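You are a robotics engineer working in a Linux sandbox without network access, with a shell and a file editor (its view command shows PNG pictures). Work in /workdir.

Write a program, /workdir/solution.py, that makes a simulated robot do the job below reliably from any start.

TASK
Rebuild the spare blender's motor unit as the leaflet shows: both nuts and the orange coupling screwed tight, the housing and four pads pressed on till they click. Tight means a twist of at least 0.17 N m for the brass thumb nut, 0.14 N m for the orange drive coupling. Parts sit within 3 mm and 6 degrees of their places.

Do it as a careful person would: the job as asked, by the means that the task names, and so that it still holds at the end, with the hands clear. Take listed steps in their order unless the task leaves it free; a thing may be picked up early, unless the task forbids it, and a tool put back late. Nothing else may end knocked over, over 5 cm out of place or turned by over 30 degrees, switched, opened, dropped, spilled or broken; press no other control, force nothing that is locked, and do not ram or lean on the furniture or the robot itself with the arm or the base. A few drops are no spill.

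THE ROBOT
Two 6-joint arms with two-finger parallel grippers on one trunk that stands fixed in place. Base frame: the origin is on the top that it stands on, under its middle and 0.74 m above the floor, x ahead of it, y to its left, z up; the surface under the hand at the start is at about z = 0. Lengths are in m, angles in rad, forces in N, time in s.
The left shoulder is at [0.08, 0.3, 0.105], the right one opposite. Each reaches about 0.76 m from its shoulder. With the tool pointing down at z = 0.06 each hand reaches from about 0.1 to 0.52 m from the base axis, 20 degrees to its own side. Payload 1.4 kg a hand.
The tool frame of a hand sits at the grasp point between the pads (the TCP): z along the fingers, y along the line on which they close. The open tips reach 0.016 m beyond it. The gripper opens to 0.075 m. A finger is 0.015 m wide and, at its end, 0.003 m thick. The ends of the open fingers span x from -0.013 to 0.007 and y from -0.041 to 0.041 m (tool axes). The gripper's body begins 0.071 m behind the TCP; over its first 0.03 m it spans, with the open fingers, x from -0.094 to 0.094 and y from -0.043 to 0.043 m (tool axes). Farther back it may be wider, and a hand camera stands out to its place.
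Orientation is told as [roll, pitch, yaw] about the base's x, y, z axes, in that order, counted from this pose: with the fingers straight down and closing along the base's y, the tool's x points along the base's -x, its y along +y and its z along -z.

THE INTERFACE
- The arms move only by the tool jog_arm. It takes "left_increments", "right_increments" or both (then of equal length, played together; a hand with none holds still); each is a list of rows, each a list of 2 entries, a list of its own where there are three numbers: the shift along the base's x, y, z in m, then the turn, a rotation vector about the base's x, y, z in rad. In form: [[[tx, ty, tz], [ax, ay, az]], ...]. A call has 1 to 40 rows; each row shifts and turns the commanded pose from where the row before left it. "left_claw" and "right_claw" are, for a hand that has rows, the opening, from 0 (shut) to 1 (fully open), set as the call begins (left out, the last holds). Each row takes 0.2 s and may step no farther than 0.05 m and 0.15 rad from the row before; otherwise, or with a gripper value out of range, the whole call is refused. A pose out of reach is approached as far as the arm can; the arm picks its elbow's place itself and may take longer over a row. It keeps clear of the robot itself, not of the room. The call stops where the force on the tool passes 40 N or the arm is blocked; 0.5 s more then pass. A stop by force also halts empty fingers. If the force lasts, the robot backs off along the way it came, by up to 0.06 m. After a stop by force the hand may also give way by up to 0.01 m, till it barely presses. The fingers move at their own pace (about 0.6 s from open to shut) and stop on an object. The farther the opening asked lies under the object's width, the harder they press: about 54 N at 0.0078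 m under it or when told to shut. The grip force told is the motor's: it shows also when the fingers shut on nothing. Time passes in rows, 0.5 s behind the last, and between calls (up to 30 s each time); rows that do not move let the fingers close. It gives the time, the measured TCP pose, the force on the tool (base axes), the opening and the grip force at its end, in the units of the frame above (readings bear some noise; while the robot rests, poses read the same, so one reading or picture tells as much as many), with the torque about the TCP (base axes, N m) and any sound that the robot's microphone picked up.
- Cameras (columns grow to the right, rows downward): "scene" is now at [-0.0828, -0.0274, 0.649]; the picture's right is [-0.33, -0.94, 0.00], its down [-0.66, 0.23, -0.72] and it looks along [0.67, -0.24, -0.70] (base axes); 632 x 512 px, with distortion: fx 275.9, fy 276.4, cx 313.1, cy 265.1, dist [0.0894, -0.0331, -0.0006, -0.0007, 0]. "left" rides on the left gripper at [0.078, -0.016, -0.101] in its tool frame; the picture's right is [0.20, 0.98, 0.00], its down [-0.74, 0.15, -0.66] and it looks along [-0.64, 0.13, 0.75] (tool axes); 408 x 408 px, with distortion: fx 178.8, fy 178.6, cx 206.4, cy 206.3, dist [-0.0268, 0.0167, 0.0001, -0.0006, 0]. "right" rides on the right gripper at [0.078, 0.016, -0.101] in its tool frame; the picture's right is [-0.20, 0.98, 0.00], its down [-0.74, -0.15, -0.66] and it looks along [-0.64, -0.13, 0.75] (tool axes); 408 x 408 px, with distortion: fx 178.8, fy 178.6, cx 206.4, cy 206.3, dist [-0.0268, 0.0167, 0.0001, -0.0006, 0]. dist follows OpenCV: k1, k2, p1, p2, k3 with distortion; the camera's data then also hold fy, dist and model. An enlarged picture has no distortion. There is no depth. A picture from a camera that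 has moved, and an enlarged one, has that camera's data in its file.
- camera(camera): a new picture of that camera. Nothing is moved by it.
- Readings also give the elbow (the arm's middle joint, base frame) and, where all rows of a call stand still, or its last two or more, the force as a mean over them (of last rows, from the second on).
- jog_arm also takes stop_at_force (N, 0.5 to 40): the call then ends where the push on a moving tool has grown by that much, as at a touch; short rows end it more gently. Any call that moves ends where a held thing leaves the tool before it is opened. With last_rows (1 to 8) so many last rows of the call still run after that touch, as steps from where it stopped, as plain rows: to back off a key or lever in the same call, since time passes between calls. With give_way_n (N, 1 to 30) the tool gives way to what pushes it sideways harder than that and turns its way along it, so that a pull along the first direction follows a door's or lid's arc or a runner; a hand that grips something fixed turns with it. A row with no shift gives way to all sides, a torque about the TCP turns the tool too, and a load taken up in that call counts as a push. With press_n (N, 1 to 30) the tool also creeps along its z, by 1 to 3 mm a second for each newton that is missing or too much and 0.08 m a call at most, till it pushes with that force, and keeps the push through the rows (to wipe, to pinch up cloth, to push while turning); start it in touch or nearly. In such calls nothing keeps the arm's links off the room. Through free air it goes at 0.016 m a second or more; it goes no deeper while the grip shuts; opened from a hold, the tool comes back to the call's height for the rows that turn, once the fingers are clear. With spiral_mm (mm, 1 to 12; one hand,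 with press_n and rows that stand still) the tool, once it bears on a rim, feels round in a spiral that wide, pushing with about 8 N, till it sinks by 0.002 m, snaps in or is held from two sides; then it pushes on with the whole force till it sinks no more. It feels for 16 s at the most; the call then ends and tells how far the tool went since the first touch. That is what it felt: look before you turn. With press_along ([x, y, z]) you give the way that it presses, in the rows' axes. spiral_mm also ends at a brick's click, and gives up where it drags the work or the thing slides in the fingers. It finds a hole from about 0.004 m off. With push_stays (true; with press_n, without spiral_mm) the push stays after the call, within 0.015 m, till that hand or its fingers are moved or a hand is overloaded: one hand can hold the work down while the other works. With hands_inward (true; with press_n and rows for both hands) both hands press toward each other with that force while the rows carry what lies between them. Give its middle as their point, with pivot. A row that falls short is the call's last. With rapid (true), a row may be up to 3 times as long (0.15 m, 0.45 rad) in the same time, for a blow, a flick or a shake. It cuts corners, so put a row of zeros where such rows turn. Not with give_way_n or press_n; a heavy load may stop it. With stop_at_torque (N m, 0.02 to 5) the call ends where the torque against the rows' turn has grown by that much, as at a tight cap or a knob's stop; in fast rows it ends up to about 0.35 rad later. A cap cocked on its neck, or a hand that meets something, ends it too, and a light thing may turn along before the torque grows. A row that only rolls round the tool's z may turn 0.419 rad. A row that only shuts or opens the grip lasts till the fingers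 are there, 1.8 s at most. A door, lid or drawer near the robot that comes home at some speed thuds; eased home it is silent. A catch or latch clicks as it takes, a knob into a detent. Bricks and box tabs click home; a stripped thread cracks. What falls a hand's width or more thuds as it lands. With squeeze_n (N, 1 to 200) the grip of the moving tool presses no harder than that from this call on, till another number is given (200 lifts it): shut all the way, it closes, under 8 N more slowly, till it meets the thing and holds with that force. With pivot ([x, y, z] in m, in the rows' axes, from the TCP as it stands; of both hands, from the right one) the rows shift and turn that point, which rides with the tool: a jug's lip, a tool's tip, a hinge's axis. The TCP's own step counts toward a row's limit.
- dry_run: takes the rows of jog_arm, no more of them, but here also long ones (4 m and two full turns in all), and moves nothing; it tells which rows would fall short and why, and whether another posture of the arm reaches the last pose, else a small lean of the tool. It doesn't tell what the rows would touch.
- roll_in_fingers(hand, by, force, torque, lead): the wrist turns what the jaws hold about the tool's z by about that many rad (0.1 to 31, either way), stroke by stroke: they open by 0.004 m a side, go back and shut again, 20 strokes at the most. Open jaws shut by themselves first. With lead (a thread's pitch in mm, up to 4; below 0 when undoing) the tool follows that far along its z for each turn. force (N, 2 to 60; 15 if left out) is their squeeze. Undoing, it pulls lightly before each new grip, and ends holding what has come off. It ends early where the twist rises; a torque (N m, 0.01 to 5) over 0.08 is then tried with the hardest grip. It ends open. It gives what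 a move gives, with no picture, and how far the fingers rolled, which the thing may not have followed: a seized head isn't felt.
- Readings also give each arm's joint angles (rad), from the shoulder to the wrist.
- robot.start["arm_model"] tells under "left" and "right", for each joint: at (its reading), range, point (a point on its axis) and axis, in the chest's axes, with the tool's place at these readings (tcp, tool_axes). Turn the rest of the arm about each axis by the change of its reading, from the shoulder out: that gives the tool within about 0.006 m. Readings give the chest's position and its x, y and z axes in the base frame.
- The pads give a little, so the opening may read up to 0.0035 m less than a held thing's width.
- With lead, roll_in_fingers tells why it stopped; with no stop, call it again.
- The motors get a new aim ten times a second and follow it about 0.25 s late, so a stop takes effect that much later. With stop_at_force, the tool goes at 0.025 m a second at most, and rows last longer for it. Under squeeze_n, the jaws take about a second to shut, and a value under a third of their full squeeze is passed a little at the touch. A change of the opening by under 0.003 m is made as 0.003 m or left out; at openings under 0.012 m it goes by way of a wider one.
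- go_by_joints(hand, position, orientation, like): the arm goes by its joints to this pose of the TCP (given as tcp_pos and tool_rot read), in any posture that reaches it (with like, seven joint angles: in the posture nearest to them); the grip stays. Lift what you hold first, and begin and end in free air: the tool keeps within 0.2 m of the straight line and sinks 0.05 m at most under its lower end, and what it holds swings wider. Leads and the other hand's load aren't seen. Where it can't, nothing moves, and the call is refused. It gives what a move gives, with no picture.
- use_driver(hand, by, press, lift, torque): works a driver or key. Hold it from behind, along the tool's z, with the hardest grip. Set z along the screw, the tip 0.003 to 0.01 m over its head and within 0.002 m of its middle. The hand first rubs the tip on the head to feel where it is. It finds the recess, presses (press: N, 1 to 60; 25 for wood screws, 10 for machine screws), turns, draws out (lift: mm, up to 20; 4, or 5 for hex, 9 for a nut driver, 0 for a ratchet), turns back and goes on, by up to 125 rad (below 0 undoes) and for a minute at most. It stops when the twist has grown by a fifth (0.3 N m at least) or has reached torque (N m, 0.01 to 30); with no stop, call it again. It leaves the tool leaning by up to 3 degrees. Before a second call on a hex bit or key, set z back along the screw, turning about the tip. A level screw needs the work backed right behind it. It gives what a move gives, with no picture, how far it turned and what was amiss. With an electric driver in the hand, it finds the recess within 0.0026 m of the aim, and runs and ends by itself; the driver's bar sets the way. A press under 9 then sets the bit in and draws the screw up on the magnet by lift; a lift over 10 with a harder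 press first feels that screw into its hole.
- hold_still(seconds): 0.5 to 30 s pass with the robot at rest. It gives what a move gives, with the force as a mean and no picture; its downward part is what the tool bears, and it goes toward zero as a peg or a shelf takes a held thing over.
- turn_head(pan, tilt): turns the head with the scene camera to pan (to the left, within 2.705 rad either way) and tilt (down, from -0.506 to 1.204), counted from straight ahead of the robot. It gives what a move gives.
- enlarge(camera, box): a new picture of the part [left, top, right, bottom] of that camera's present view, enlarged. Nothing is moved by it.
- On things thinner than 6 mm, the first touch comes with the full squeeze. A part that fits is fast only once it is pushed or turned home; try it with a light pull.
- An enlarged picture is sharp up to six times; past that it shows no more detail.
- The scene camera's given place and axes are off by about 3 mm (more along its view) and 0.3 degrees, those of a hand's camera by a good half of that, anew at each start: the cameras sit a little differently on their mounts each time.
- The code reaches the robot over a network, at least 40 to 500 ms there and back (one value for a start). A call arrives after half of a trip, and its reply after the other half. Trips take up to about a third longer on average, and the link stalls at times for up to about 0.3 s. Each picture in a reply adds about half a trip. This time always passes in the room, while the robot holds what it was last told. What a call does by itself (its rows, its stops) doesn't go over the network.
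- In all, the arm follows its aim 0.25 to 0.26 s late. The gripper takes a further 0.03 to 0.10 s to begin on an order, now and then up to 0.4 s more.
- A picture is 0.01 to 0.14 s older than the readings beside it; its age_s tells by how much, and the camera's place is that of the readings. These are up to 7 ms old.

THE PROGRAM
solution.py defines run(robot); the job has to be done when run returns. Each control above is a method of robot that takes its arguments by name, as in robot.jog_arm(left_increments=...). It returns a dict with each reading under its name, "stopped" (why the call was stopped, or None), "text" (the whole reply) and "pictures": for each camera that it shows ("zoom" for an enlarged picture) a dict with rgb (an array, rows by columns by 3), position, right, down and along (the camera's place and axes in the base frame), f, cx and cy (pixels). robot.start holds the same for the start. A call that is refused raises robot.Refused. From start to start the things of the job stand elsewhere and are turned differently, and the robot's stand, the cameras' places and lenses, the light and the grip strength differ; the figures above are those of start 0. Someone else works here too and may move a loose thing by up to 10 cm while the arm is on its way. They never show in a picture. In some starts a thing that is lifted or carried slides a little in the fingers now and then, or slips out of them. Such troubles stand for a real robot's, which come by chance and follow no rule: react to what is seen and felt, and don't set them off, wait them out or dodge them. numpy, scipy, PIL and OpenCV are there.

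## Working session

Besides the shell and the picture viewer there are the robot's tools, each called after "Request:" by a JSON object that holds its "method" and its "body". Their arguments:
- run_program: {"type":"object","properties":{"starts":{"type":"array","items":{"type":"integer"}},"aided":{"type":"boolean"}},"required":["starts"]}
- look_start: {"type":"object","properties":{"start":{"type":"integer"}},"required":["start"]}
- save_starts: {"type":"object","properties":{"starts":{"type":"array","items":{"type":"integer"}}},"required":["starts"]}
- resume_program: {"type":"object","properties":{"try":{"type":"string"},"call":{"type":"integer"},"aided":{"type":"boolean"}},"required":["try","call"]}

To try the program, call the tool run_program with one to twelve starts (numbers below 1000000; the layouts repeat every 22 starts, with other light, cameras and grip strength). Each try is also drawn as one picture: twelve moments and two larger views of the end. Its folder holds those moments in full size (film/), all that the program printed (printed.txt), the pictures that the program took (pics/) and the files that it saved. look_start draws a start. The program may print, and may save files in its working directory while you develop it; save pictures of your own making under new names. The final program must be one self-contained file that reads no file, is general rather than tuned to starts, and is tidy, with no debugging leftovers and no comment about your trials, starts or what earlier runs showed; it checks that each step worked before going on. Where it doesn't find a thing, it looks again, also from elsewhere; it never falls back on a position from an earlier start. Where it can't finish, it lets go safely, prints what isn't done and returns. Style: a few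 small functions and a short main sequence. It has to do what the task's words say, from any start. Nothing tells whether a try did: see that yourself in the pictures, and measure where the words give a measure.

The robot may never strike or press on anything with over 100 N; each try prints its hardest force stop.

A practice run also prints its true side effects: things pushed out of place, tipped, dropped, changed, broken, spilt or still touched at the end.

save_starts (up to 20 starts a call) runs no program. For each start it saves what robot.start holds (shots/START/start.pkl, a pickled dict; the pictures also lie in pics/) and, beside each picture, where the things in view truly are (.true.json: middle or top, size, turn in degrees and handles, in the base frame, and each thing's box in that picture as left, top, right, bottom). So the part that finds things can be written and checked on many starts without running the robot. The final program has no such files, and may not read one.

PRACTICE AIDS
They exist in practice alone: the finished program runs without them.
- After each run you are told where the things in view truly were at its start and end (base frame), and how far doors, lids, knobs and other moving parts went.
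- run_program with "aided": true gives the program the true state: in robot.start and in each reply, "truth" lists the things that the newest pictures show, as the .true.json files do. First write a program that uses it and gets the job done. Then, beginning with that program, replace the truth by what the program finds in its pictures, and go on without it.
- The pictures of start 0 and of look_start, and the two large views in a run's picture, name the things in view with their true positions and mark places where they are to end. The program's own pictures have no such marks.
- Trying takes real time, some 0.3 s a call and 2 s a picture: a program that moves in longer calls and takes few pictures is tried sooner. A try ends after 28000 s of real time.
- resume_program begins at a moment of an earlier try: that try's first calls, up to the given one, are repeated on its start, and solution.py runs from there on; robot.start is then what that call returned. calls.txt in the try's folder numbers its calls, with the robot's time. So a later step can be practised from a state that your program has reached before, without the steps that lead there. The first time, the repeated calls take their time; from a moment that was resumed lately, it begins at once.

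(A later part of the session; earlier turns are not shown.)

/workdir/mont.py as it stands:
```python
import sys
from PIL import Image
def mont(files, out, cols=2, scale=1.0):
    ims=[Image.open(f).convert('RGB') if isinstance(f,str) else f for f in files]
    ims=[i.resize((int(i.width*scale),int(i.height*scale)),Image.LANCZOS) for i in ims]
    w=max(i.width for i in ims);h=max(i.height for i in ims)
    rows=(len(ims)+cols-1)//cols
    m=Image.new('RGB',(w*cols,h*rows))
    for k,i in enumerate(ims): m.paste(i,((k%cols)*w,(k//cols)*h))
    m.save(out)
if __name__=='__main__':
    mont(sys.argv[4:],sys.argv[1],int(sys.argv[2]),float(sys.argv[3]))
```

```bash
cd /workdir
cat > dev.py <<'EOF'
import numpy as np, pickle, time
from scipy.spatial.transform import Rotation as Rot
DOWN=np.diag([-1.,1,-1])
def rv(v): return Rot.from_rotvec(v).as_matrix()
def logR(R): return Rot.from_matrix(R).as_rotvec()
def pose(p,R):
    T=np.eye(4); T[:3,:3]=R; T[:3,3]=p; return T
def aim(yaw=0,tilt=0):
    return rv([0,0,yaw])@rv([0,-tilt,0])@DOWN
class Kin:
    def __init__(s,start,side):
        m=start['arm_model'][side]; k=[0,1,3,4,5,6]; c=np.array(start['chest position'])
        s.at=np.array(m['at'])[k]; s.rng=np.array(m['range'])[k]; s.pt=np.array(m['point'])[k]+c
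        s.ax=np.array(m['axis'])[k]; s.ax/=np.linalg.norm(s.ax,axis=1)[:,None]
        s.T0=pose(np.array(m['tcp'])+c,Rot.from_matrix(np.array(m['tool_axes']).T).as_matrix())
    def fk(s,q):
        Rs=Rot.from_rotvec(s.ax*(q-s.at)[:,None]).as_matrix(); T=np.eye(4); A=[];P=[]
        for R,a,p in zip(Rs,s.ax,s.pt):
            A.append(T[:3,:3]@a);P.append(T[:3,:3]@p+T[:3,3]); T=T@pose(p-R@p,R)
        T=T@s.T0; A=np.array(A)
        return T,np.c_[np.cross(A,T[:3,3]-np.array(P)),A].T
    def ik(s,T,q):
        q=np.array(q,float)
        for i in range(40):
            F,J=s.fk(q); e=np.r_[T[:3,3]-F[:3,3],logR(T[:3,:3]@F[:3,:3].T)]
            if np.abs(e).max()<1e-6: return q
            d=np.linalg.solve(J.T@J+1e-6*np.eye(6),J.T@e); q+=d*min(1,0.4/np.abs(d).max())
        return None
class Dev:
    def __init__(s,robot):
        s.r=robot; s.last=dict(robot.start); s.log=[]; s.pics=[]
        s.cmd={h:s.read(h) for h in('left','right')}
        if 'arm_model' in robot.start: s.kin={h:Kin(robot.start,h) for h in('left','right')}
    def read(s,h): return pose(s.last[h+'_tcp_pos'],Rot.from_euler('xyz',s.last[h+'_tool_rot']).as_matrix()@DOWN)
    def q(s,h): return np.array(s.last[h+'_joint angles'])[[0,1,3,4,5,6]]
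    def call(s,name,**k):
        t=time.time(); r=getattr(s.r,name)(**k); s.last.update(r)
        s.log.append(dict(name=name,args=k,real=time.time()-t,cmd={h:T.copy() for h,T in s.cmd.items()},**{a:b for a,b in r.items() if a!='pictures'})); return r
    def rows(s,h,Ts,step=0.04,turn=0.14):
        rows=[]
        for T in Ts:
            d=T[:3,3]-s.cmd[h][:3,3]; w=logR(T[:3,:3]@s.cmd[h][:3,:3].T)
            n=int(max(1,np.ceil(np.linalg.norm(d)/step),np.ceil(np.linalg.norm(w)/turn)))
            rows+=[[list(d/n),list(w/n)]]*n; s.cmd[h]=T.copy()
        return rows
    def go(s,h,*Ts,step=0.04,claw=None,**k):
        if claw is not None: k[h+'_claw']=claw
        return s.call('jog_arm',**{h+'_increments':s.rows(h,Ts,step)},**k)
    def pic(s,cam,box=None,tag=''):
        r=s.r.camera(camera=cam) if box is None else s.r.enlarge(camera=cam,box=[float(b) for b in box])
        p=dict(list(r['pictures'].values())[0]); p.update(cam=cam,box=box,tag=tag,state={a:b for a,b in s.last.items() if a not in('pictures','text','arm_model')}); s.pics.append(p); return p
    def save(s):
        pickle.dump(dict(log=s.log,pics=s.pics,start=s.r.start),open('data.pkl','wb'))
def project(p,X):
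    d=np.atleast_2d(X)-p['position']; z=d@p['along']
    return np.c_[p['cx']+p['f']*(d@p['right'])/z,p['cy']+p['f']*(d@p['down'])/z]
EOF
cat > solution.py <<'EOF'
import sys; sys.path.insert(0,'/workdir')
from dev import *
def run(robot):
    D=Dev(robot); tr={}
    for t in robot.start['truth']: tr.setdefault(t['name'].split()[-1],np.array(t['centre']))
    def zoom(cam,full,X,half,tag):
        u=project(full,X)[0]; D.pic(cam,[u[0]-half,u[1]-half*(0.81 if cam=='scene' else 1),u[0]+half,u[1]+half*(0.81 if cam=='scene' else 1)],tag)
    try:
        D.go('left',pose([0.36,0.29,0.15],DOWN),pose([0.22,0.29,0.15],DOWN),pose([0.1,0.5,0.15],aim(1.4)))
        D.go('right',pose([0.36,-0.3,0.16],aim(0,0.1)),pose([0.1,-0.5,0.15],aim(-1.4)))
        f=D.pic('scene',tag='scene')
        for n in('chassis','motor','housing','block'): zoom('scene',f,tr[n],50,n)
        D.go('left',pose([0.22,0.29,0.15],DOWN))
        c=tr['chassis']
        for i,(yaw,dx,z) in enumerate([(-0.6,-0.05,0.14),(0.3,-0.05,0.125),(-1.6,-0.05,0.135),(-0.6,0.0,0.11)]):
            D.go('left',pose([c[0]+dx*np.cos(yaw),c[1]+dx*np.sin(yaw),z],aim(yaw)))
            f=D.pic('left',tag='ch%d'%i)
            zoom('left',f,c,95,'chz%d'%i)
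        for n,dx,z in(('block',-0.03,0.09),('capacitor',-0.02,0.09),('mount',0,0.05),('nut',0,0.06),('fan',-0.03,0.09),('motor',-0.08,0.13)):
            c=tr[n]; T=D.cmd['left'].copy(); T[2,3]=0.13
            D.go('left',T,pose([c[0]+dx,c[1],0.13],aim(0,0.15)),pose([c[0]+dx,c[1],z],aim(0,0.0 if n!='fan' and n!='motor' else 0.15)))
            f=D.pic('left',tag=n); zoom('left',f,c,90 if n=='motor' else 45,n+'z')
            if n=='mount': zoom('scene',D.pics[0],c+[0,0,0.07],50,'hand')
        D.go('right',pose([0.22,-0.3,0.15],DOWN))
        w=tr['washer']; r=tr['ring']
        for n,c,dx,z in(('pad',tr['pad'],0,0.06),('ring',r,-0.03,0.07),('coupling',np.array([r[0]+0.005,r[1]-0.13,0.02]),-0.01,0.06),('washer',w,-0.02,0.06),('housing',tr['housing']+[0,0,0.04],-0.09,0.2)):
            T=D.cmd['right'].copy(); T[2,3]=0.13
            if n=='housing': D.go('right',T,pose([0.28,-0.35,0.15],aim(0,0.2)),pose([c[0]+dx,c[1],z],aim(0,0.35)))
            else: D.go('right',T,pose([c[0]+dx,c[1],0.13],aim(0,0.1)),pose([c[0]+dx,c[1],z],aim(0,0.0)))
            f=D.pic('right',tag=n); zoom('right',f,c,110 if n=='housing' else 45,n+'z')
    finally: D.save()
EOF
```

```text
(no output)
```

Request:
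{"method": "run_program", "body": {"starts": [2], "aided": true}}

```text
start 2: the program ran to its end; ended at 61 s after 55 calls; force stops 1, the hardest at 40 N; side effects: none; picture: runs/005_start2/film.png
truly, at the start (base frame, m): blender chassis middle [0.348, 0.065, 0.044], turned -75.0 degrees; speed switch block middle [0.345, 0.25, 0.029], turned -90.0 degrees; yellow capacitor middle [0.35, 0.33, 0.029], turned -90.0 degrees; red rubber mount middle [0.265, 0.4, 0.013], turned -90.0 degrees; red rubber mount middle [0.265, 0.34, 0.013], turned -90.0 degrees; red rubber mount middle [0.265, 0.28, 0.013], turned -90.0 degrees; red rubber mount middle [0.265, 0.22, 0.013], turned -90.0 degrees; blender motor middle [0.45, 0.27, 0.072], turned -90.0 degrees; blue cooling fan middle [0.455, 0.41, 0.018], turned -90.0 degrees; cream seat ring middle [0.306, -0.249, 0.014], turned -87.0 degrees; green washer middle [0.4, -0.404, 0.018], turned -87.0 degrees; brass thumb nut middle [0.35, 0.44, 0.015], turned -90.0 degrees; brass thumb nut middle [0.35, 0.385, 0.015], turned -90.0 degrees; cream housing middle [0.437, -0.251, 0.067], turned -87.0 degrees; grey jug pad middle [0.244, -0.208, 0.016], turned -87.0 degrees; grey jug pad middle [0.247, -0.268, 0.016], turned -87.0 degrees
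truly, at the end (base frame, m): blender chassis middle [0.348, 0.065, 0.044], turned -75.0 degrees; speed switch block middle [0.345, 0.25, 0.029], turned -90.0 degrees; yellow capacitor middle [0.35, 0.33, 0.029], turned -90.0 degrees; red rubber mount middle [0.265, 0.4, 0.013], turned -90.0 degrees; red rubber mount middle [0.265, 0.34, 0.013], turned -90.0 degrees; red rubber mount middle [0.265, 0.28, 0.013], turned -90.0 degrees; red rubber mount middle [0.265, 0.22, 0.013], turned -90.0 degrees; blender motor middle [0.45, 0.27, 0.072], turned -90.0 degrees; blue cooling fan middle [0.455, 0.41, 0.018], turned -90.0 degrees; cream seat ring middle [0.306, -0.249, 0.014], turned -87.0 degrees; green washer middle [0.4, -0.404, 0.018], turned -87.0 degrees; brass thumb nut middle [0.35, 0.44, 0.015], turned -90.0 degrees; brass thumb nut middle [0.35, 0.385, 0.015], turned -90.0 degrees; cream housing middle [0.437, -0.249, 0.067], turned -87.0 degrees; grey jug pad middle [0.244, -0.208, 0.016], turned -87.0 degrees; grey jug pad middle [0.247, -0.268, 0.016], turned -87.0 degrees
```

```bash
cd /workdir; python3 - <<'EOF'
import pickle,numpy as np
from mont import mont
from PIL import Image
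D=pickle.load(open('runs/005_start2/data.pkl','rb'))
for i,l in enumerate(D['log']):
    if l['stopped']: print(i,l['stopped'],l['right_tcp_pos'],l['left_tcp_pos'])
P={p['tag']:Image.fromarray(p['rgb']) for p in D['pics']}
print(list(P))
mont([P[k] for k in ['ch0','ch1','ch2','ch3','chz0','chz1','chz2','chz3','blockz','capacitorz','mountz','nutz','fanz','motorz','mount','motor']],'/tmp/a.png',4,1.1)
mont([P[k] for k in ['padz','ringz','couplingz','washerz','housingz','housing','washer','pad']],'/tmp/b.png',4,1.1)
mont([Image.fromarray(p['rgb']) for p in D['pics'][:5]]+[P['hand']],'/tmp/c.png',3,1)
EOF
```

```text
1 stopped in row 13 (right hand): the arm was blocked (forearm on something outside); the commanded pose is now the measured one [0.1341, -0.4619, 0.1538] [0.0986, 0.497, 0.1477]
16 stopped in row 8 (right hand): the force on the tool passed its limit at 40 N (the readings are from after the stop); the commanded pose is now the measured one [0.3377, -0.3448, 0.0799] [0.3674, 0.267, 0.1265]
['scene', 'chassis', 'motor', 'housing', 'block', 'ch0', 'chz0', 'ch1', 'chz1', 'ch2', 'chz2', 'ch3', 'chz3', 'blockz', 'capacitor', 'capacitorz', 'mount', 'mountz', 'hand', 'nut', 'nutz', 'fan', 'fanz', 'motorz', 'pad', 'padz', 'ring', 'ringz', 'coupling', 'couplingz', 'washer', 'washerz', 'housingz']
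```

View /tmp/a.png

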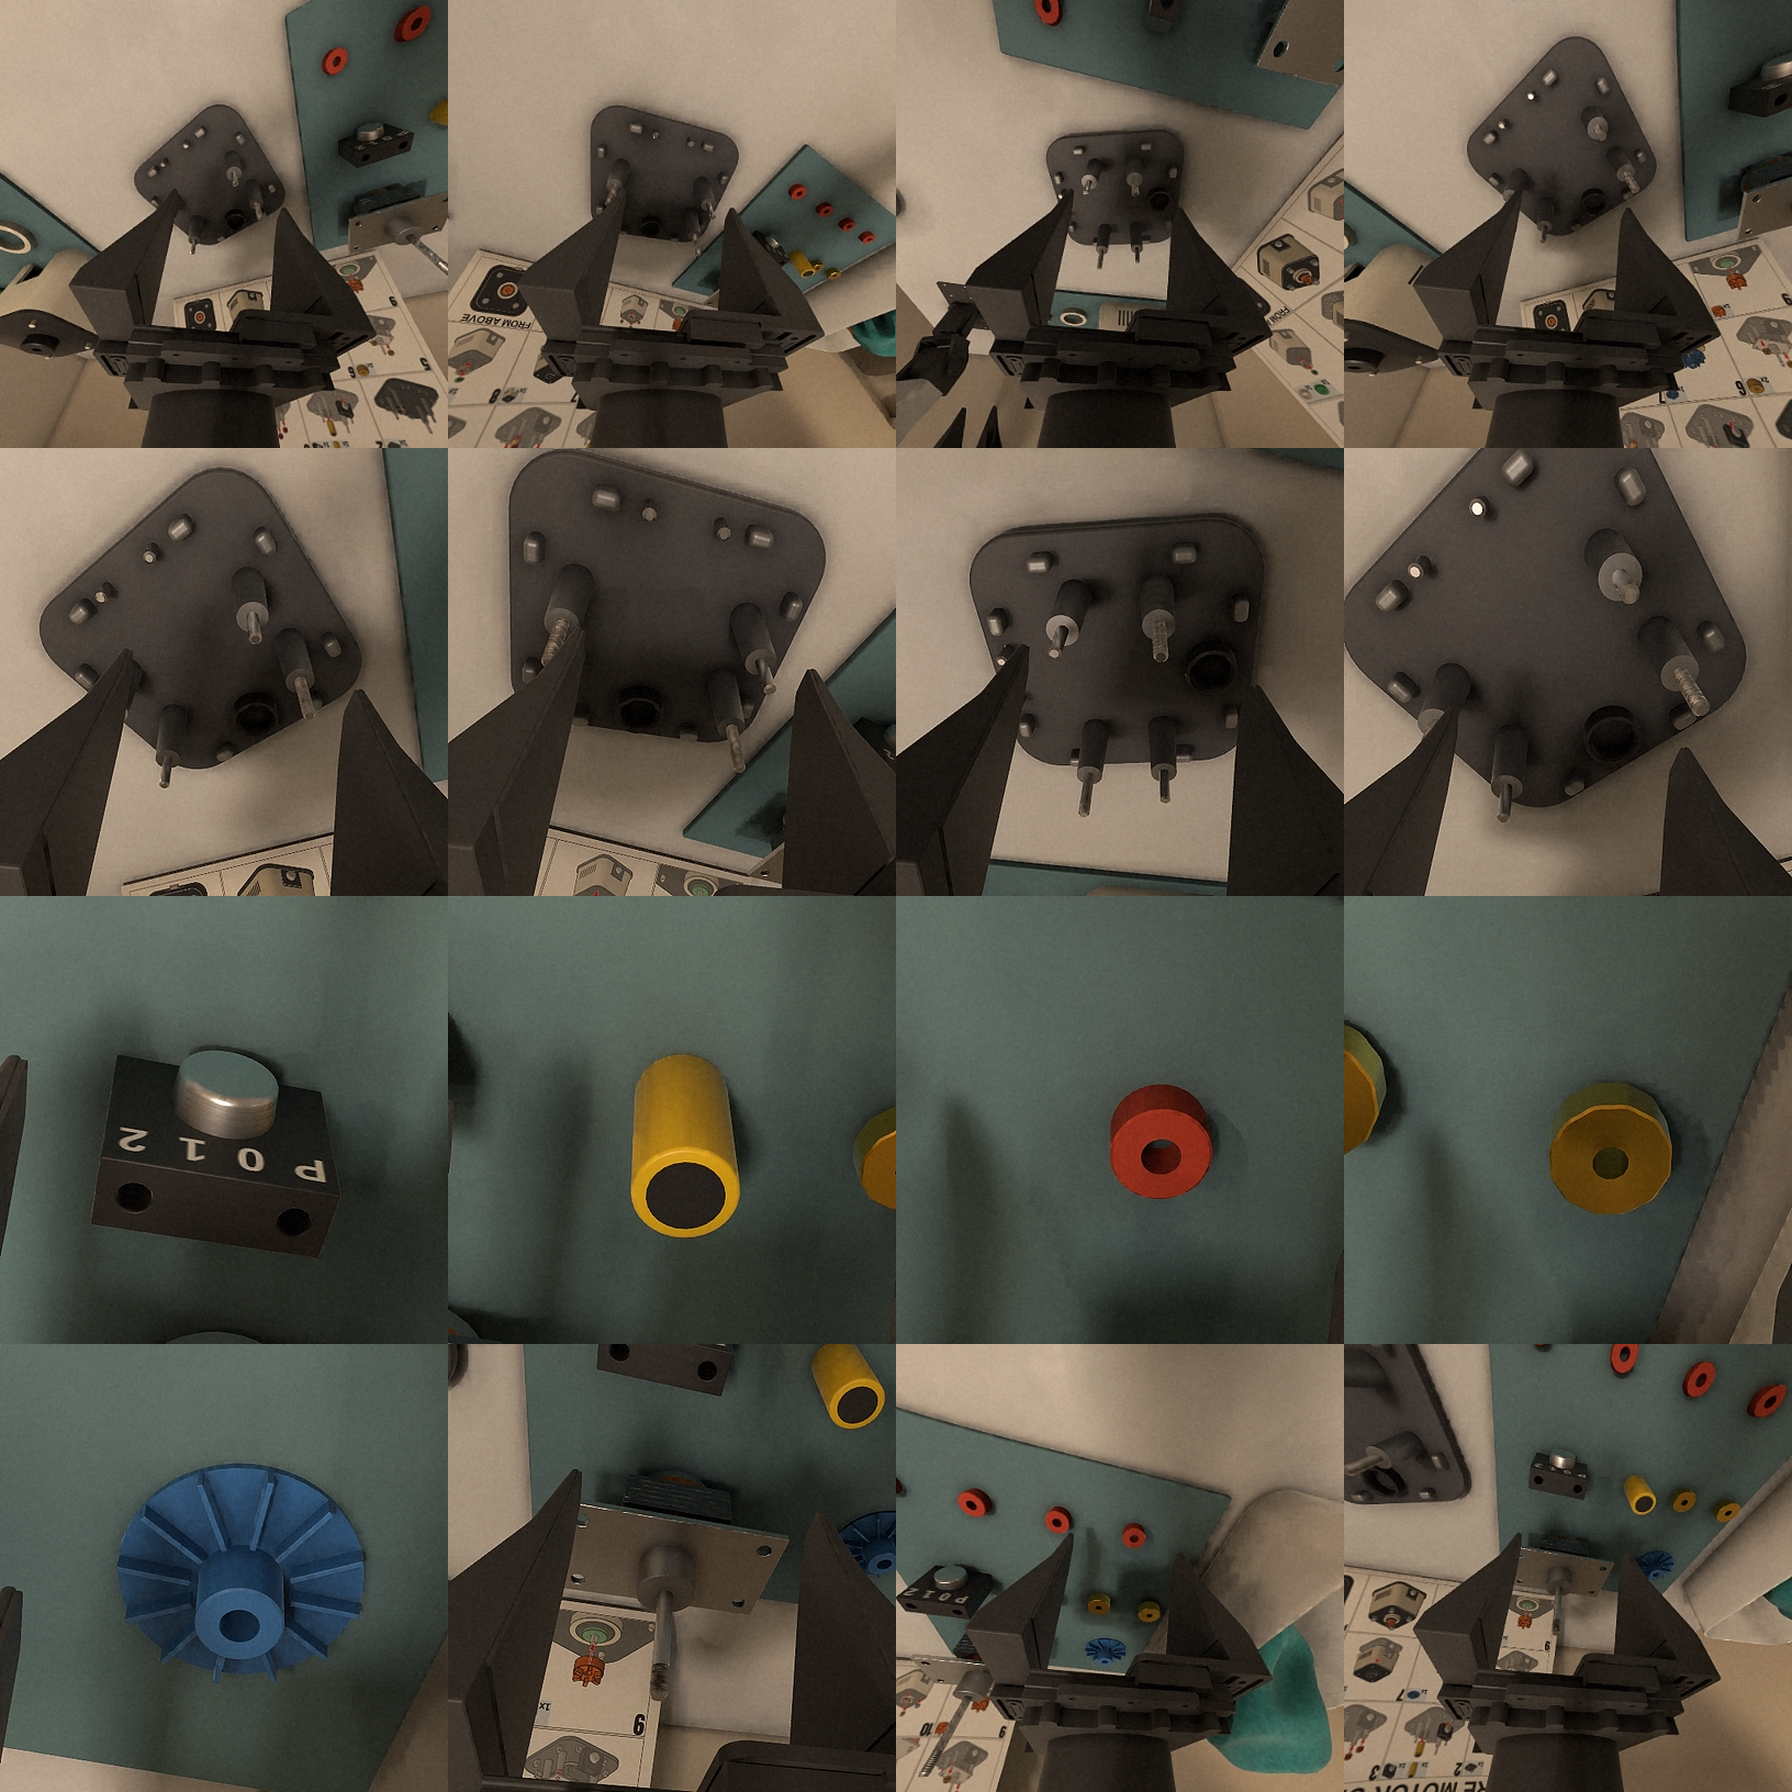

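View /tmp/b.png

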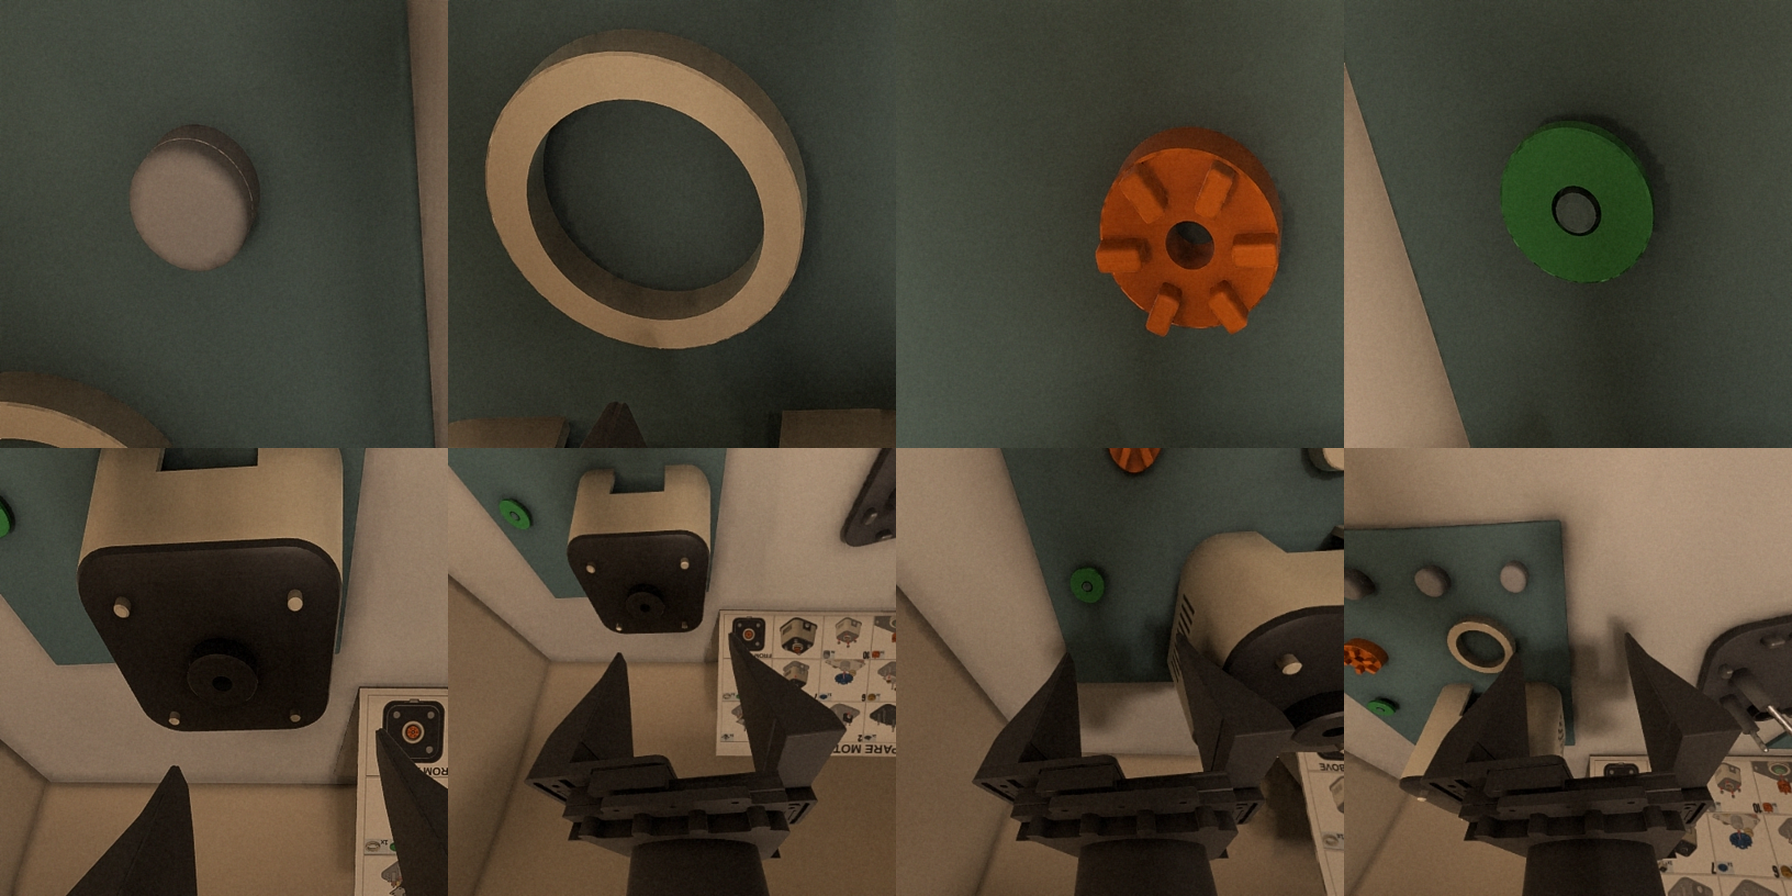

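View /tmp/c.png

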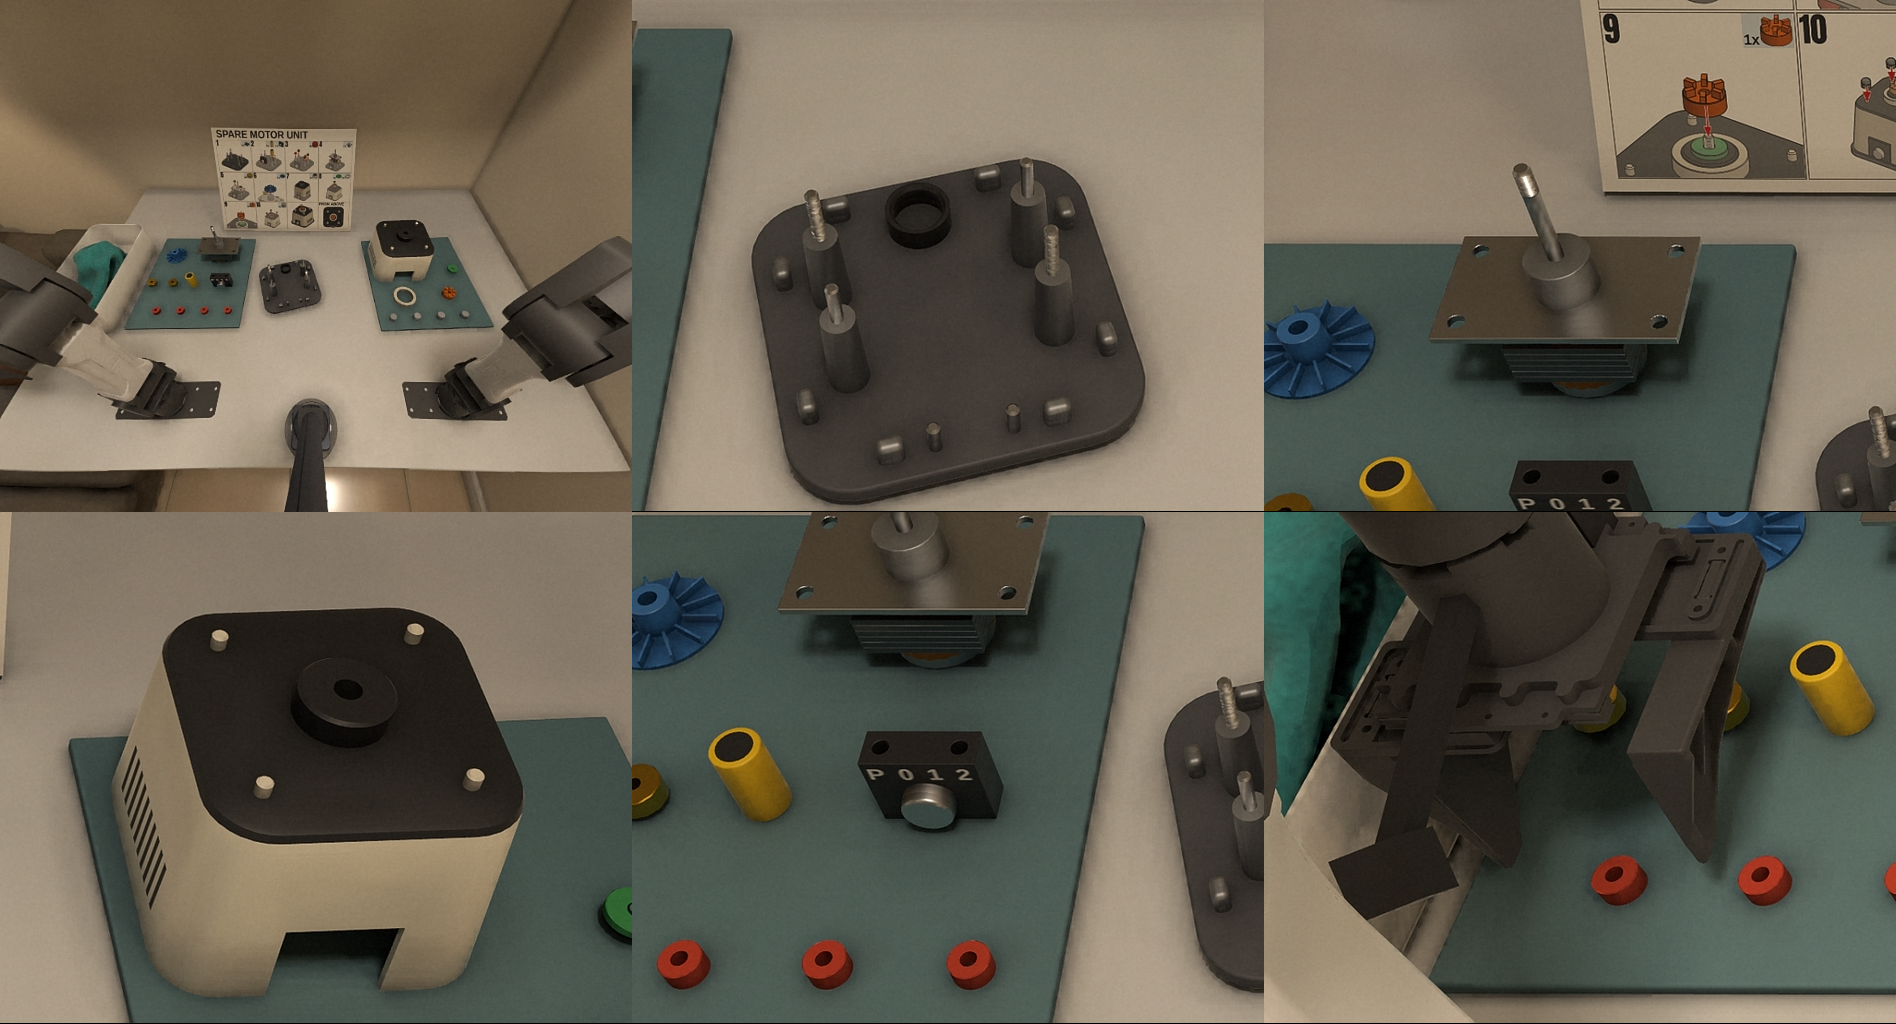

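```bash
cd /workdir
python3 - <<'EOF'
import pickle,numpy as np
from dev import *
D=pickle.load(open('runs/005_start2/data.pkl','rb'))
P={}
for p in D['pics']: P.setdefault(p['tag'],p)
def bp(p,u,v,z):
    d=p['along']+p['right']*(u-p['cx'])/p['f']+p['down']*(v-p['cy'])/p['f']; return p['position']+d*(z-p['position'][2])/d[2]
def loc(X,c,yaw):
    return np.round((rv([0,0,-np.radians(yaw+90)])@(X-np.r_[c,0]))*1000,1)
p=P['chassis'];c=(0.348,0.065)
for n,u,v,zs in [('baseFL',218,377,[.008,.01]),('baseBR',401,252,[.008,.01]),('baseFR',423,331,[.008,.01]),('shFL',205,317,[.056,.06]),('shBL',188,237,[.056,.06]),('shBR',396,194,[.056,.06]),('shFR',421,273,[.056,.06]),('pFL',199,288,[.076,.08]),('pBL',180,195,[.088]),('pBR',394,162,[.076,.08]),('pFR',419,230,[.088]),('sock',287,207,[.016,.02]),('sw',301,429,[.02,.024]),('sw',381,410,[.02,.024]),('swb',303,447,[.008]),('lug',258,446,[.016]),('lug',425,408,[.016]),('lug',175,403,[.016]),('lug',150,269,[.016]),('lug',475,334,[.016]),('lug',433,208,[.016]),('lug',356,174,[.016]),('lug',204,205,[.016]),('edge',340,470,[.008]),('edge',280,170,[.008]),('edge',137,350,[.008]),('edge',483,275,[.008])]:
    print(n,[loc(bp(p,u,v,z),c,-75) for z in zs])
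p=P['motor'];c=(0.45,0.27)
for n,u,v,zs in [('c',200,237,[.066,.07]),('c',436,237,[.066,.07]),('c',165,339,[.066,.07]),('c',415,339,[.066,.07]),('h',216,250,[.066,.07]),('h',412,250,[.066,.07]),('h',192,321,[.066,.07]),('h',395,321,[.066,.07]),('hub',293,257,[.08,.085]),('hubL',259,260,[.085]),('hubR',327,257,[.085]),('tip',257,169,[.136])]:
    print(n,[loc(bp(p,u,v,z),c,-90) for z in zs])
p=P['housing'];c=(0.437,-0.251)
for n,u,v,zs in [('peg',219,124,[.118,.122]),('peg',414,118,[.118,.122]),('peg',264,271,[.118,.122]),('peg',475,264,[.118,.122]),('hole',347,177,[.126]),('bossL',296,178,[.126]),('bossR',398,176,[.126]),('tf',365,320,[.11,.114]),('tb',300,99,[.11,.114]),('tl',183,220,[.11,.114]),('tr',490,205,[.11,.114]),('notch',267,483,[.008]),('notch',382,478,[.008]),('notchT',286,420,[.05,.055]),('notchT',405,416,[.05,.055]),('bl',128,350,[.008])]:
    print(n,[loc(bp(p,u,v,z),c,-87) for z in zs])
p=P['block'];c=(0.345,0.25)
for n,u,v,zs in [('c',233,219,[.05]),('c',352,219,[.05]),('c',226,252,[.05]),('c',348,252,[.05]),('h',248,235,[.05]),('h',327,235,[.05]),('b',368,305,[.008])]:
    print(n,[loc(bp(p,u,v,z),c,-90) for z in zs])
EOF
```

```text
baseFL [array([-26.9,  50.7,   8. ]), array([-28.2,  50.7,  10. ])]
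baseBR [array([ 18.1, -41.9,   8. ]), array([ 16.7, -41.6,  10. ])]
baseFR [array([-26.5, -41.2,   8. ]), array([-27.8, -40.9,  10. ])]
shFL [array([-27.9,  50.9,  56. ]), array([-30.7,  50.9,  60. ])]
shBL [array([14.6, 51.1, 56. ]), array([11.6, 51. , 60. ])]
shBR [array([ 14.6, -40.2,  56. ]), array([ 11.5, -39.6,  60. ])]
shFR [array([-29.1, -40.5,  56. ]), array([-31.9, -39.9,  60. ])]
pFL [array([-27.3,  50.8,  76. ]), array([-30.2,  50.8,  80. ])]
pBL [array([12.2, 50.7, 88. ])]
pBR [array([ 16.3, -40.4,  76. ]), array([ 13.1, -39.7,  80. ])]
pFR [array([-30.5, -40. ,  88. ])]
sock [array([50.9,  4.1, 16. ]), array([47.8,  4.4, 20. ])]
sw [array([-68.7,  21.6,  20. ]), array([-71. ,  21.8,  24. ])]
sw [array([-68.3, -12.7,  20. ]), array([-70.7, -12.3,  24. ])]
swb [array([-70.3,  22. ,   8. ])]
lug [array([-69.7,  40.4,  16. ])]
lug [array([-69.7, -31.4,  16. ])]
lug [array([-40.2,  70.6,  16. ])]
lug [array([32.1, 70.6, 16. ])]
lug [array([-39. , -61.6,  16. ])]
lug [array([ 33.1, -61. ,  16. ])]
lug [array([ 61.9, -31. ,  16. ])]
lug [array([61.9, 41.1, 16. ])]
edge [array([-85. ,   9.2,   8. ])]
edge [array([79.9,  2.4,  8. ])]
edge [array([-4. , 82.8,  8. ])]
edge [array([ -4. , -74.9,   8. ])]
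c [array([15.9, 53.5, 66. ]), array([12.1, 51.2, 70. ])]
c [array([ 16.2, -55.8,  66. ]), array([ 12.4, -57.3,  70. ])]
c [array([-46.2,  53.1,  66. ]), array([-49.6,  50.9,  70. ])]
c [array([-45.8, -57. ,  66. ]), array([-49.3, -58.5,  70. ])]
h [array([ 7.7, 44. , 66. ]), array([ 3.9, 41.8, 70. ])]
h [array([  8. , -46.2,  66. ]), array([  4.2, -47.7,  70. ])]
h [array([-35.6,  43.9,  66. ]), array([-39.1,  41.7,  70. ])]
h [array([-35.4, -46.3,  66. ]), array([-38.8, -47.9,  70. ])]
hub [array([-9.8,  0.8, 80. ]), array([-14.5,  -1.6,  85. ])]
hubL [array([-16.3,  13.1,  85. ])]
hubR [array([-14.4, -16.7,  85. ])]
tip [array([-11.8,   0. , 136. ])]
peg [array([ 33.1,  52. , 118. ]), array([ 28.9,  53.7, 122. ])]
peg [array([ 32.6, -34.8, 118. ]), array([ 28.4, -32.4, 122. ])]
peg [array([-53.6,  52.1, 118. ]), array([-57.1,  53.8, 122. ])]
peg [array([-54.1, -35.2, 118. ]), array([-57.6, -32.8, 122. ])]
hole [array([ -9.8,   8.4, 126. ])]
bossL [array([ -9.3,  30. , 126. ])]
bossR [array([-10.3, -13.2, 126. ])]
tf [array([-74.9,  13.8, 110. ]), array([-78.2,  15.8, 114. ])]
tb [array([ 55.7,   8.4, 110. ]), array([ 51.5,  10.4, 114. ])]
tl [array([-16.2,  76.3, 110. ]), array([-19.9,  77.9, 114. ])]
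tr [array([-13.9, -56.9, 110. ]), array([-17.7, -54.3, 114. ])]
notch [array([-83.7,  32.2,   8. ])]
notch [array([-83.6, -20.1,   8. ])]
notchT [array([-79.8,  32.8,  50. ]), array([-83.4,  34.9,  55. ])]
notchT [array([-80.2, -19. ,  50. ]), array([-83.8, -16.5,  55. ])]
bl [array([-4.3, 80.6,  8. ])]
c [array([ 4.4, 26.6, 50. ])]
c [array([  4.6, -24.5,  50. ])]
c [array([-12.9,  25.5,  50. ])]
c [array([-12.8, -26.1,  50. ])]
h [array([-4. , 18.2, 50. ])]
h [array([ -3.9, -15.5,  50. ])]
b [array([-11.7, -24.6,   8. ])]
```

```bash
cd /workdir; cat > vis0.py <<'EOF'
import numpy as np, cv2
from scipy.spatial import ConvexHull
from dev import rv, logR, pose
MM=0.001
def rim(x,y,z,hx,hy,r,gap):
    """Points and tangents round a rounded rectangle."""
    P,Tn=[],[]
    n=int(np.ceil(r*np.pi/2/gap)) if r>0 else 0
    if r>0: n=max(n,4)
    for k,(sx,sy) in enumerate([(1,1),(-1,1),(-1,-1),(1,-1)]):
        c=np.array([sx*(hx-r),sy*(hy-r)])
        a=(k+(np.arange(n)+0.5)/max(n,1))*np.pi/2
        P.append(c+r*np.c_[np.cos(a),np.sin(a)]); Tn.append(np.c_[-np.sin(a),np.cos(a)])
        e=(k+1)*np.pi/2; t=np.array([-np.sin(e),np.cos(e)]); L=2*((hy if k%2 else hx)-r)
        m=int(round(L/gap))
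        if m:
            P.append(c+r*np.array([np.cos(e),np.sin(e)])+np.outer((np.arange(m)+0.5)/m*L,t)); Tn.append(np.tile(t,(m,1)))
    P=np.vstack(P)+[x,y]; Tn=np.vstack(Tn)
    return np.c_[P,np.full(len(P),z)],np.c_[Tn,np.zeros(len(P))]
class Solid:
    def __init__(s,x,y,z0,z1,r,hx=None,hy=None,flare=0,edges='tbs',gap=None,name=''):
        s.a=(x,y,z0,z1,r,hx or r,hy or r,flare); s.edges=edges; s.name=name
        hx=hx or r; hy=hy or r
        s.gap=gap or float(np.clip((hx+hy)/16,0.9,3))
        s.top=rim(x,y,z1,hx,hy,r,s.gap); s.bot=rim(x,y,z0,hx+flare,hy+flare,r+flare if r else 0,s.gap)
        s.planes=None
        if z1>z0:
            V=np.vstack([rim(x,y,z,hx+g,hy+g,max(r+g,0.3),max(r,1)*0.4)[0] for z,g in((z0+0.15,flare-0.15),(z1-0.15,-0.15))])
            s.planes=np.unique(np.round(ConvexHull(V).equations,5),axis=0)
    def lines(s,eye):
        x,y,z0,z1,r,hx,hy,fl=s.a; out=[]
        if 't' in s.edges: out.append(s.top+('t',))
        if z1>z0 and 'b' in s.edges: out.append(s.bot+('b',))
        if z1>z0 and 's' in s.edges:
            n=max(2,int((z1-z0)/s.gap/1.3)); f=((np.arange(n)+0.5)/n)[:,None]
            for sx,sy in {(np.sign(a*(hx-r)),np.sign(b*(hy-r))) for a in(1,-1) for b in(1,-1)}:
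                c=np.array([x+sx*(hx-r),y+sy*(hy-r)]); d=eye[:2]-c; D=np.linalg.norm(d)
                if r==0: N=[np.array([sx,sy])]
                else:
                    k=(r+fl*(z1-eye[2])/(z1-z0))/D
                    if abs(k)>=1: continue
                    a=np.arctan2(d[1],d[0])+np.array([1,-1])*np.arccos(k)
                    N=[n_ for n_ in np.c_[np.cos(a),np.sin(a)] if n_[0]*sx>=0 and n_[1]*sy>=0]
                for n_ in N:
                    A=np.r_[c+(r+fl)*n_,z0]; B=np.r_[c+r*n_,z1]
                    out.append((A+f*(B-A),np.tile((B-A)/np.linalg.norm(B-A),(n,1)),'s'))
        return out
def hidden(P,eye,planes):
    a=P@planes[:,:3].T+planes[:,3]; b=planes[:,:3]@eye+planes[:,3]
    with np.errstate(divide='ignore',invalid='ignore'): t=a/(a-b)
    lo=np.where(a>0,np.where(b>0,2,t),0).max(1); hi=np.where((a<=0)&(b>0),t,1).min(1)
    return lo<hi
def outline(model,eye):
    L=[(p,t,np.full(len(p),i*4+'tbs'.index(k))) for i,s in enumerate(model) for p,t,k in s.lines(eye)]
    P,T,I=[np.concatenate(c) for c in zip(*L)]
    ok=np.ones(len(P),bool)
    for s in model:
        if s.planes is not None: ok&=~hidden(P,eye,s.planes)
    return P[ok],T[ok],I[ok]
class View:
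    def __init__(s,p,blur=0.8):
        s.rgb=p['rgb']; s.f=p['f']; s.c=np.array([p['cx'],p['cy']])
        R=np.c_[p['right'],p['down'],p['along']]; U,_,V=np.linalg.svd(R); s.T=pose(p['position'],U@V)
        s.img=cv2.GaussianBlur(np.sqrt(p['rgb'].astype(np.float32)+4),(0,0),blur)
    def px(s,X): return s.c+s.f*X[...,:2]/X[...,2:]
    def at(s,U):
        U=U.astype(np.float32); return cv2.remap(s.img,U[...,0],U[...,1],cv2.INTER_LINEAR,borderMode=cv2.BORDER_REPLICATE)
def app(T,P): return P@T[:3,:3].T+T[:3,3]
def seen(v,model,T,block=()):
    eye=np.linalg.inv(T)[:3,3]/MM
    P,Tn,I=outline(model,eye); X=app(T,P*MM); U=v.px(X)
    ok=(X[:,2]>0.02)&(U>4).all(1)&(U<np.array(v.img.shape[1::-1])-5).all(1)
    for pl in block: ok&=~hidden(X,np.zeros(3),pl)
    P,Tn,I,X,U=P[ok],Tn[ok],I[ok],X[ok],U[ok]
    d=v.px(X+1e-5*Tn@T[:3,:3].T)-U; d/=np.linalg.norm(d,axis=1)[:,None]+1e-12
    return P*MM,X,U,np.c_[-d[:,1],d[:,0]],I
def edges(v,U,N,reach):
    n=int(np.ceil(reach))+1; k=np.arange(-n-1,n+2); D=np.c_[N[:,1],-N[:,0]]
    G=U[:,None]+k[None,:,None]*N[:,None]
    S=sum(v.at(G+j*D[:,None]) for j in(-1.5,0,1.5))/3
    g=np.linalg.norm(S[:,2:]-S[:,:-2],axis=2)/2
    m=g[:,1:-1]; peak=(m>=g[:,:-2])&(m>g[:,2:]); kk=k[2:-2]
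    sc=peak*np.minimum(m,0.5+0.2*m)*np.exp(-0.5*(kk/(0.6*reach))**2)
    j=sc.argmax(1); i=np.arange(len(U)); a,b,c=g[i,j],g[i,j+1],g[i,j+2]
    off=kk[j]+0.5*(a-c)/np.minimum(a-2*b+c,-1e-6)
    return np.where(sc[i,j]>0,off,0),np.where(sc[i,j]>0,b,0)
def fit(v,model,T,sig=(0.01,0.1),reach=(10,7,5,3.5,2.5,2.5),block=()):
    T=T.copy(); T0=T.copy(); W0=np.diag(1/np.repeat(sig,3)**2) if len(sig)==2 else np.diag(1/np.array(sig)**2)
    for R in reach:
        P,X,U,N,I=seen(v,model,T,block)
        off,g=edges(v,U,N,R); Q=U+off[:,None]*N; w0=np.clip((g-0.08)/0.25,0,1)
        for it in range(4):
            X=app(T,P); r=((Q-v.px(X))*N).sum(1)
            A=np.c_[N,-(N*X[:,:2]).sum(1)/X[:,2]]*v.f/X[:,2:]@T[:3,:3]
            J=np.c_[A,np.cross(P,A)]; w=w0/(1+(r/(R*(0.5 if it<2 else 0.2)))**2)**2
            E=np.linalg.inv(T0)@T; e=np.r_[E[:3,3],logR(E[:3,:3])]
            H=J.T@(J*w[:,None])/2
            d=np.linalg.solve(H+W0,J.T@(w*r)/2-W0@e); T=T@pose(d[:3],rv(d[3:]))
    return T,dict(score=float(np.mean((np.abs(r)<1)*(g>0.15))),rms=float(np.sqrt(np.sum(w*r*r)/w.sum())),n=len(r),r=r,w=w,I=I,P=P,N=N,Q=Q,g=g,cov=np.linalg.inv(H+W0))
def snap(v,model,T,reach,block=()):
    """coarse image shift search"""
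    P,X,U,N,I=seen(v,model,T,block)
    k=max(1,int(round(reach/25))); img=cv2.GaussianBlur(v.img,(0,0),0.8*k)
    gx=cv2.Sobel(img,-1,1,0)*k/8; gy=cv2.Sobel(img,-1,0,1)*k/8
    b=np.round(np.arctan2(N[:,1],N[:,0])/np.pi*8).astype(int)%8; n=int(reach//k); S=0
    for o in range(8):
        G=np.linalg.norm(gx*np.cos(o*np.pi/8)+gy*np.sin(o*np.pi/8),axis=2); Gt=np.linalg.norm(-gx*np.sin(o*np.pi/8)+gy*np.cos(o*np.pi/8),axis=2)
        G=np.pad(np.minimum(np.maximum(G-Gt,0),0.4),n*k+1)
        for u,w in np.round(U[b==o]).astype(int)+1: S=S+G[w:w+2*n*k+1:k,u:u+2*n*k+1:k]
    j,i=np.unravel_index(S.argmax(),S.shape); d=(np.array([i,j])-n)*k
    T=T.copy(); T[:2,3]+=d*X[:,2].mean()/v.f
    return T
def draw(v,model,T,block=(),scale=2,info=None):
    im=cv2.resize(np.clip((v.rgb/255.)**0.7*280,0,255).astype(np.uint8),None,fx=scale,fy=scale,interpolation=cv2.INTER_CUBIC)
    P,X,U,N,I=seen(v,model,T,block)
    for u in (U+0.5)*scale-0.5: cv2.circle(im,(int(round(u[0]*16)),int(round(u[1]*16))),12,(0,255,0),-1,cv2.LINE_AA,4)
    return im
EOF
cat > cal1.py <<'EOF'
import pickle,numpy as np
from vis0 import *
from mont import mont
from PIL import Image
D=pickle.load(open('runs/005_start2/data.pkl','rb'))
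P={}
for p in D['pics']: P.setdefault(p['tag'],p)
def chassis(d):
    M=[Solid(0,0,d['z0'],d['zt'],d['R'],d['H'],d['H'],name='plate')]
    for sx,sy in((1,1),(-1,-1),(1,-1),(-1,1)):
        x,y=sx*d['px'],sy*d['py']
        M+=[Solid(x,y,d['zt'],d['zs'],d['rp'],flare=d['fl'],edges='ts',name='post'),Solid(x,y,d['zs'],d['zl'] if sx==sy else d['zq'],d['rl'] if sx==sy else d['rq'],edges='ts',name='pin')]
    M+=[Solid(d['sx'],0,d['zt'],d['sz'],d['sr'],edges='ts',name='sock'),Solid(d['sx'],0,d['sz'],d['sz'],d['si'],name='socki')]
    M+=[Solid(d['wx'],s*d['wy'],d['zt'],d['wz'],d['wr'],edges='ts',name='sw') for s in(1,-1)]
    return M
d0=dict(z0=2,zt=9,R=27,H=79,px=22,py=45,zs=56,rp=7.5,fl=1.5,zl=88,zq=76,rl=3,rq=2.7,sx=56,sz=19,sr=14,si=11.7,wx=-64,wy=17,wz=22,wr=2.7)
if __name__=='__main__':
    M=chassis(d0); W=pose([0.348,0.065,0],rv([0,0,np.radians(15)])); ims=[]
    for k in['chassis','chz0','chz1','chz2','chz3']:
        v=View(P[k]); T=np.linalg.inv(v.T)@W
        T=snap(v,M,T,60); T,i=fit(v,M,T,reach=(14,10,7,5,3.5,2.5,2.5))
        C=W@np.linalg.inv(T); print(k,i['score'],i['rms'],np.round((C[:3,3]-v.T[:3,3])*1000,1),np.round(np.degrees(logR(C[:3,:3]@v.T[:3,:3].T)),2))
        ims.append(Image.fromarray(draw(v,M,T)))
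    mont(ims[1:],'/tmp/a.png',2)
EOF
time python3 cal1.py
```

```text
chassis 0.6652542372881356 0.29036545974443084 [ -1.9  -3.4 -21. ] [ 0.3  -1.59 -0.28]
chz0 0.6258169934640523 0.31033845747718974 [ 4.5 -5.4  0.8] [3.06 1.89 2.68]
chz1 0.5704347826086956 0.27765358747287555 [ 9.5  0.2 -7.7] [2.67 1.42 1.4 ]
chz2 0.7134453781512605 0.26951758657281044 [-1.2  0.7  0.4] [2.98 1.24 1.45]
chz3 0.5275735294117647 0.3233315400476548 [-0.1 -4.4 -2.5] [3.07 0.52 1.84]
real	0m13.865s
user	0m6.952s
sys	0m0.775s
```

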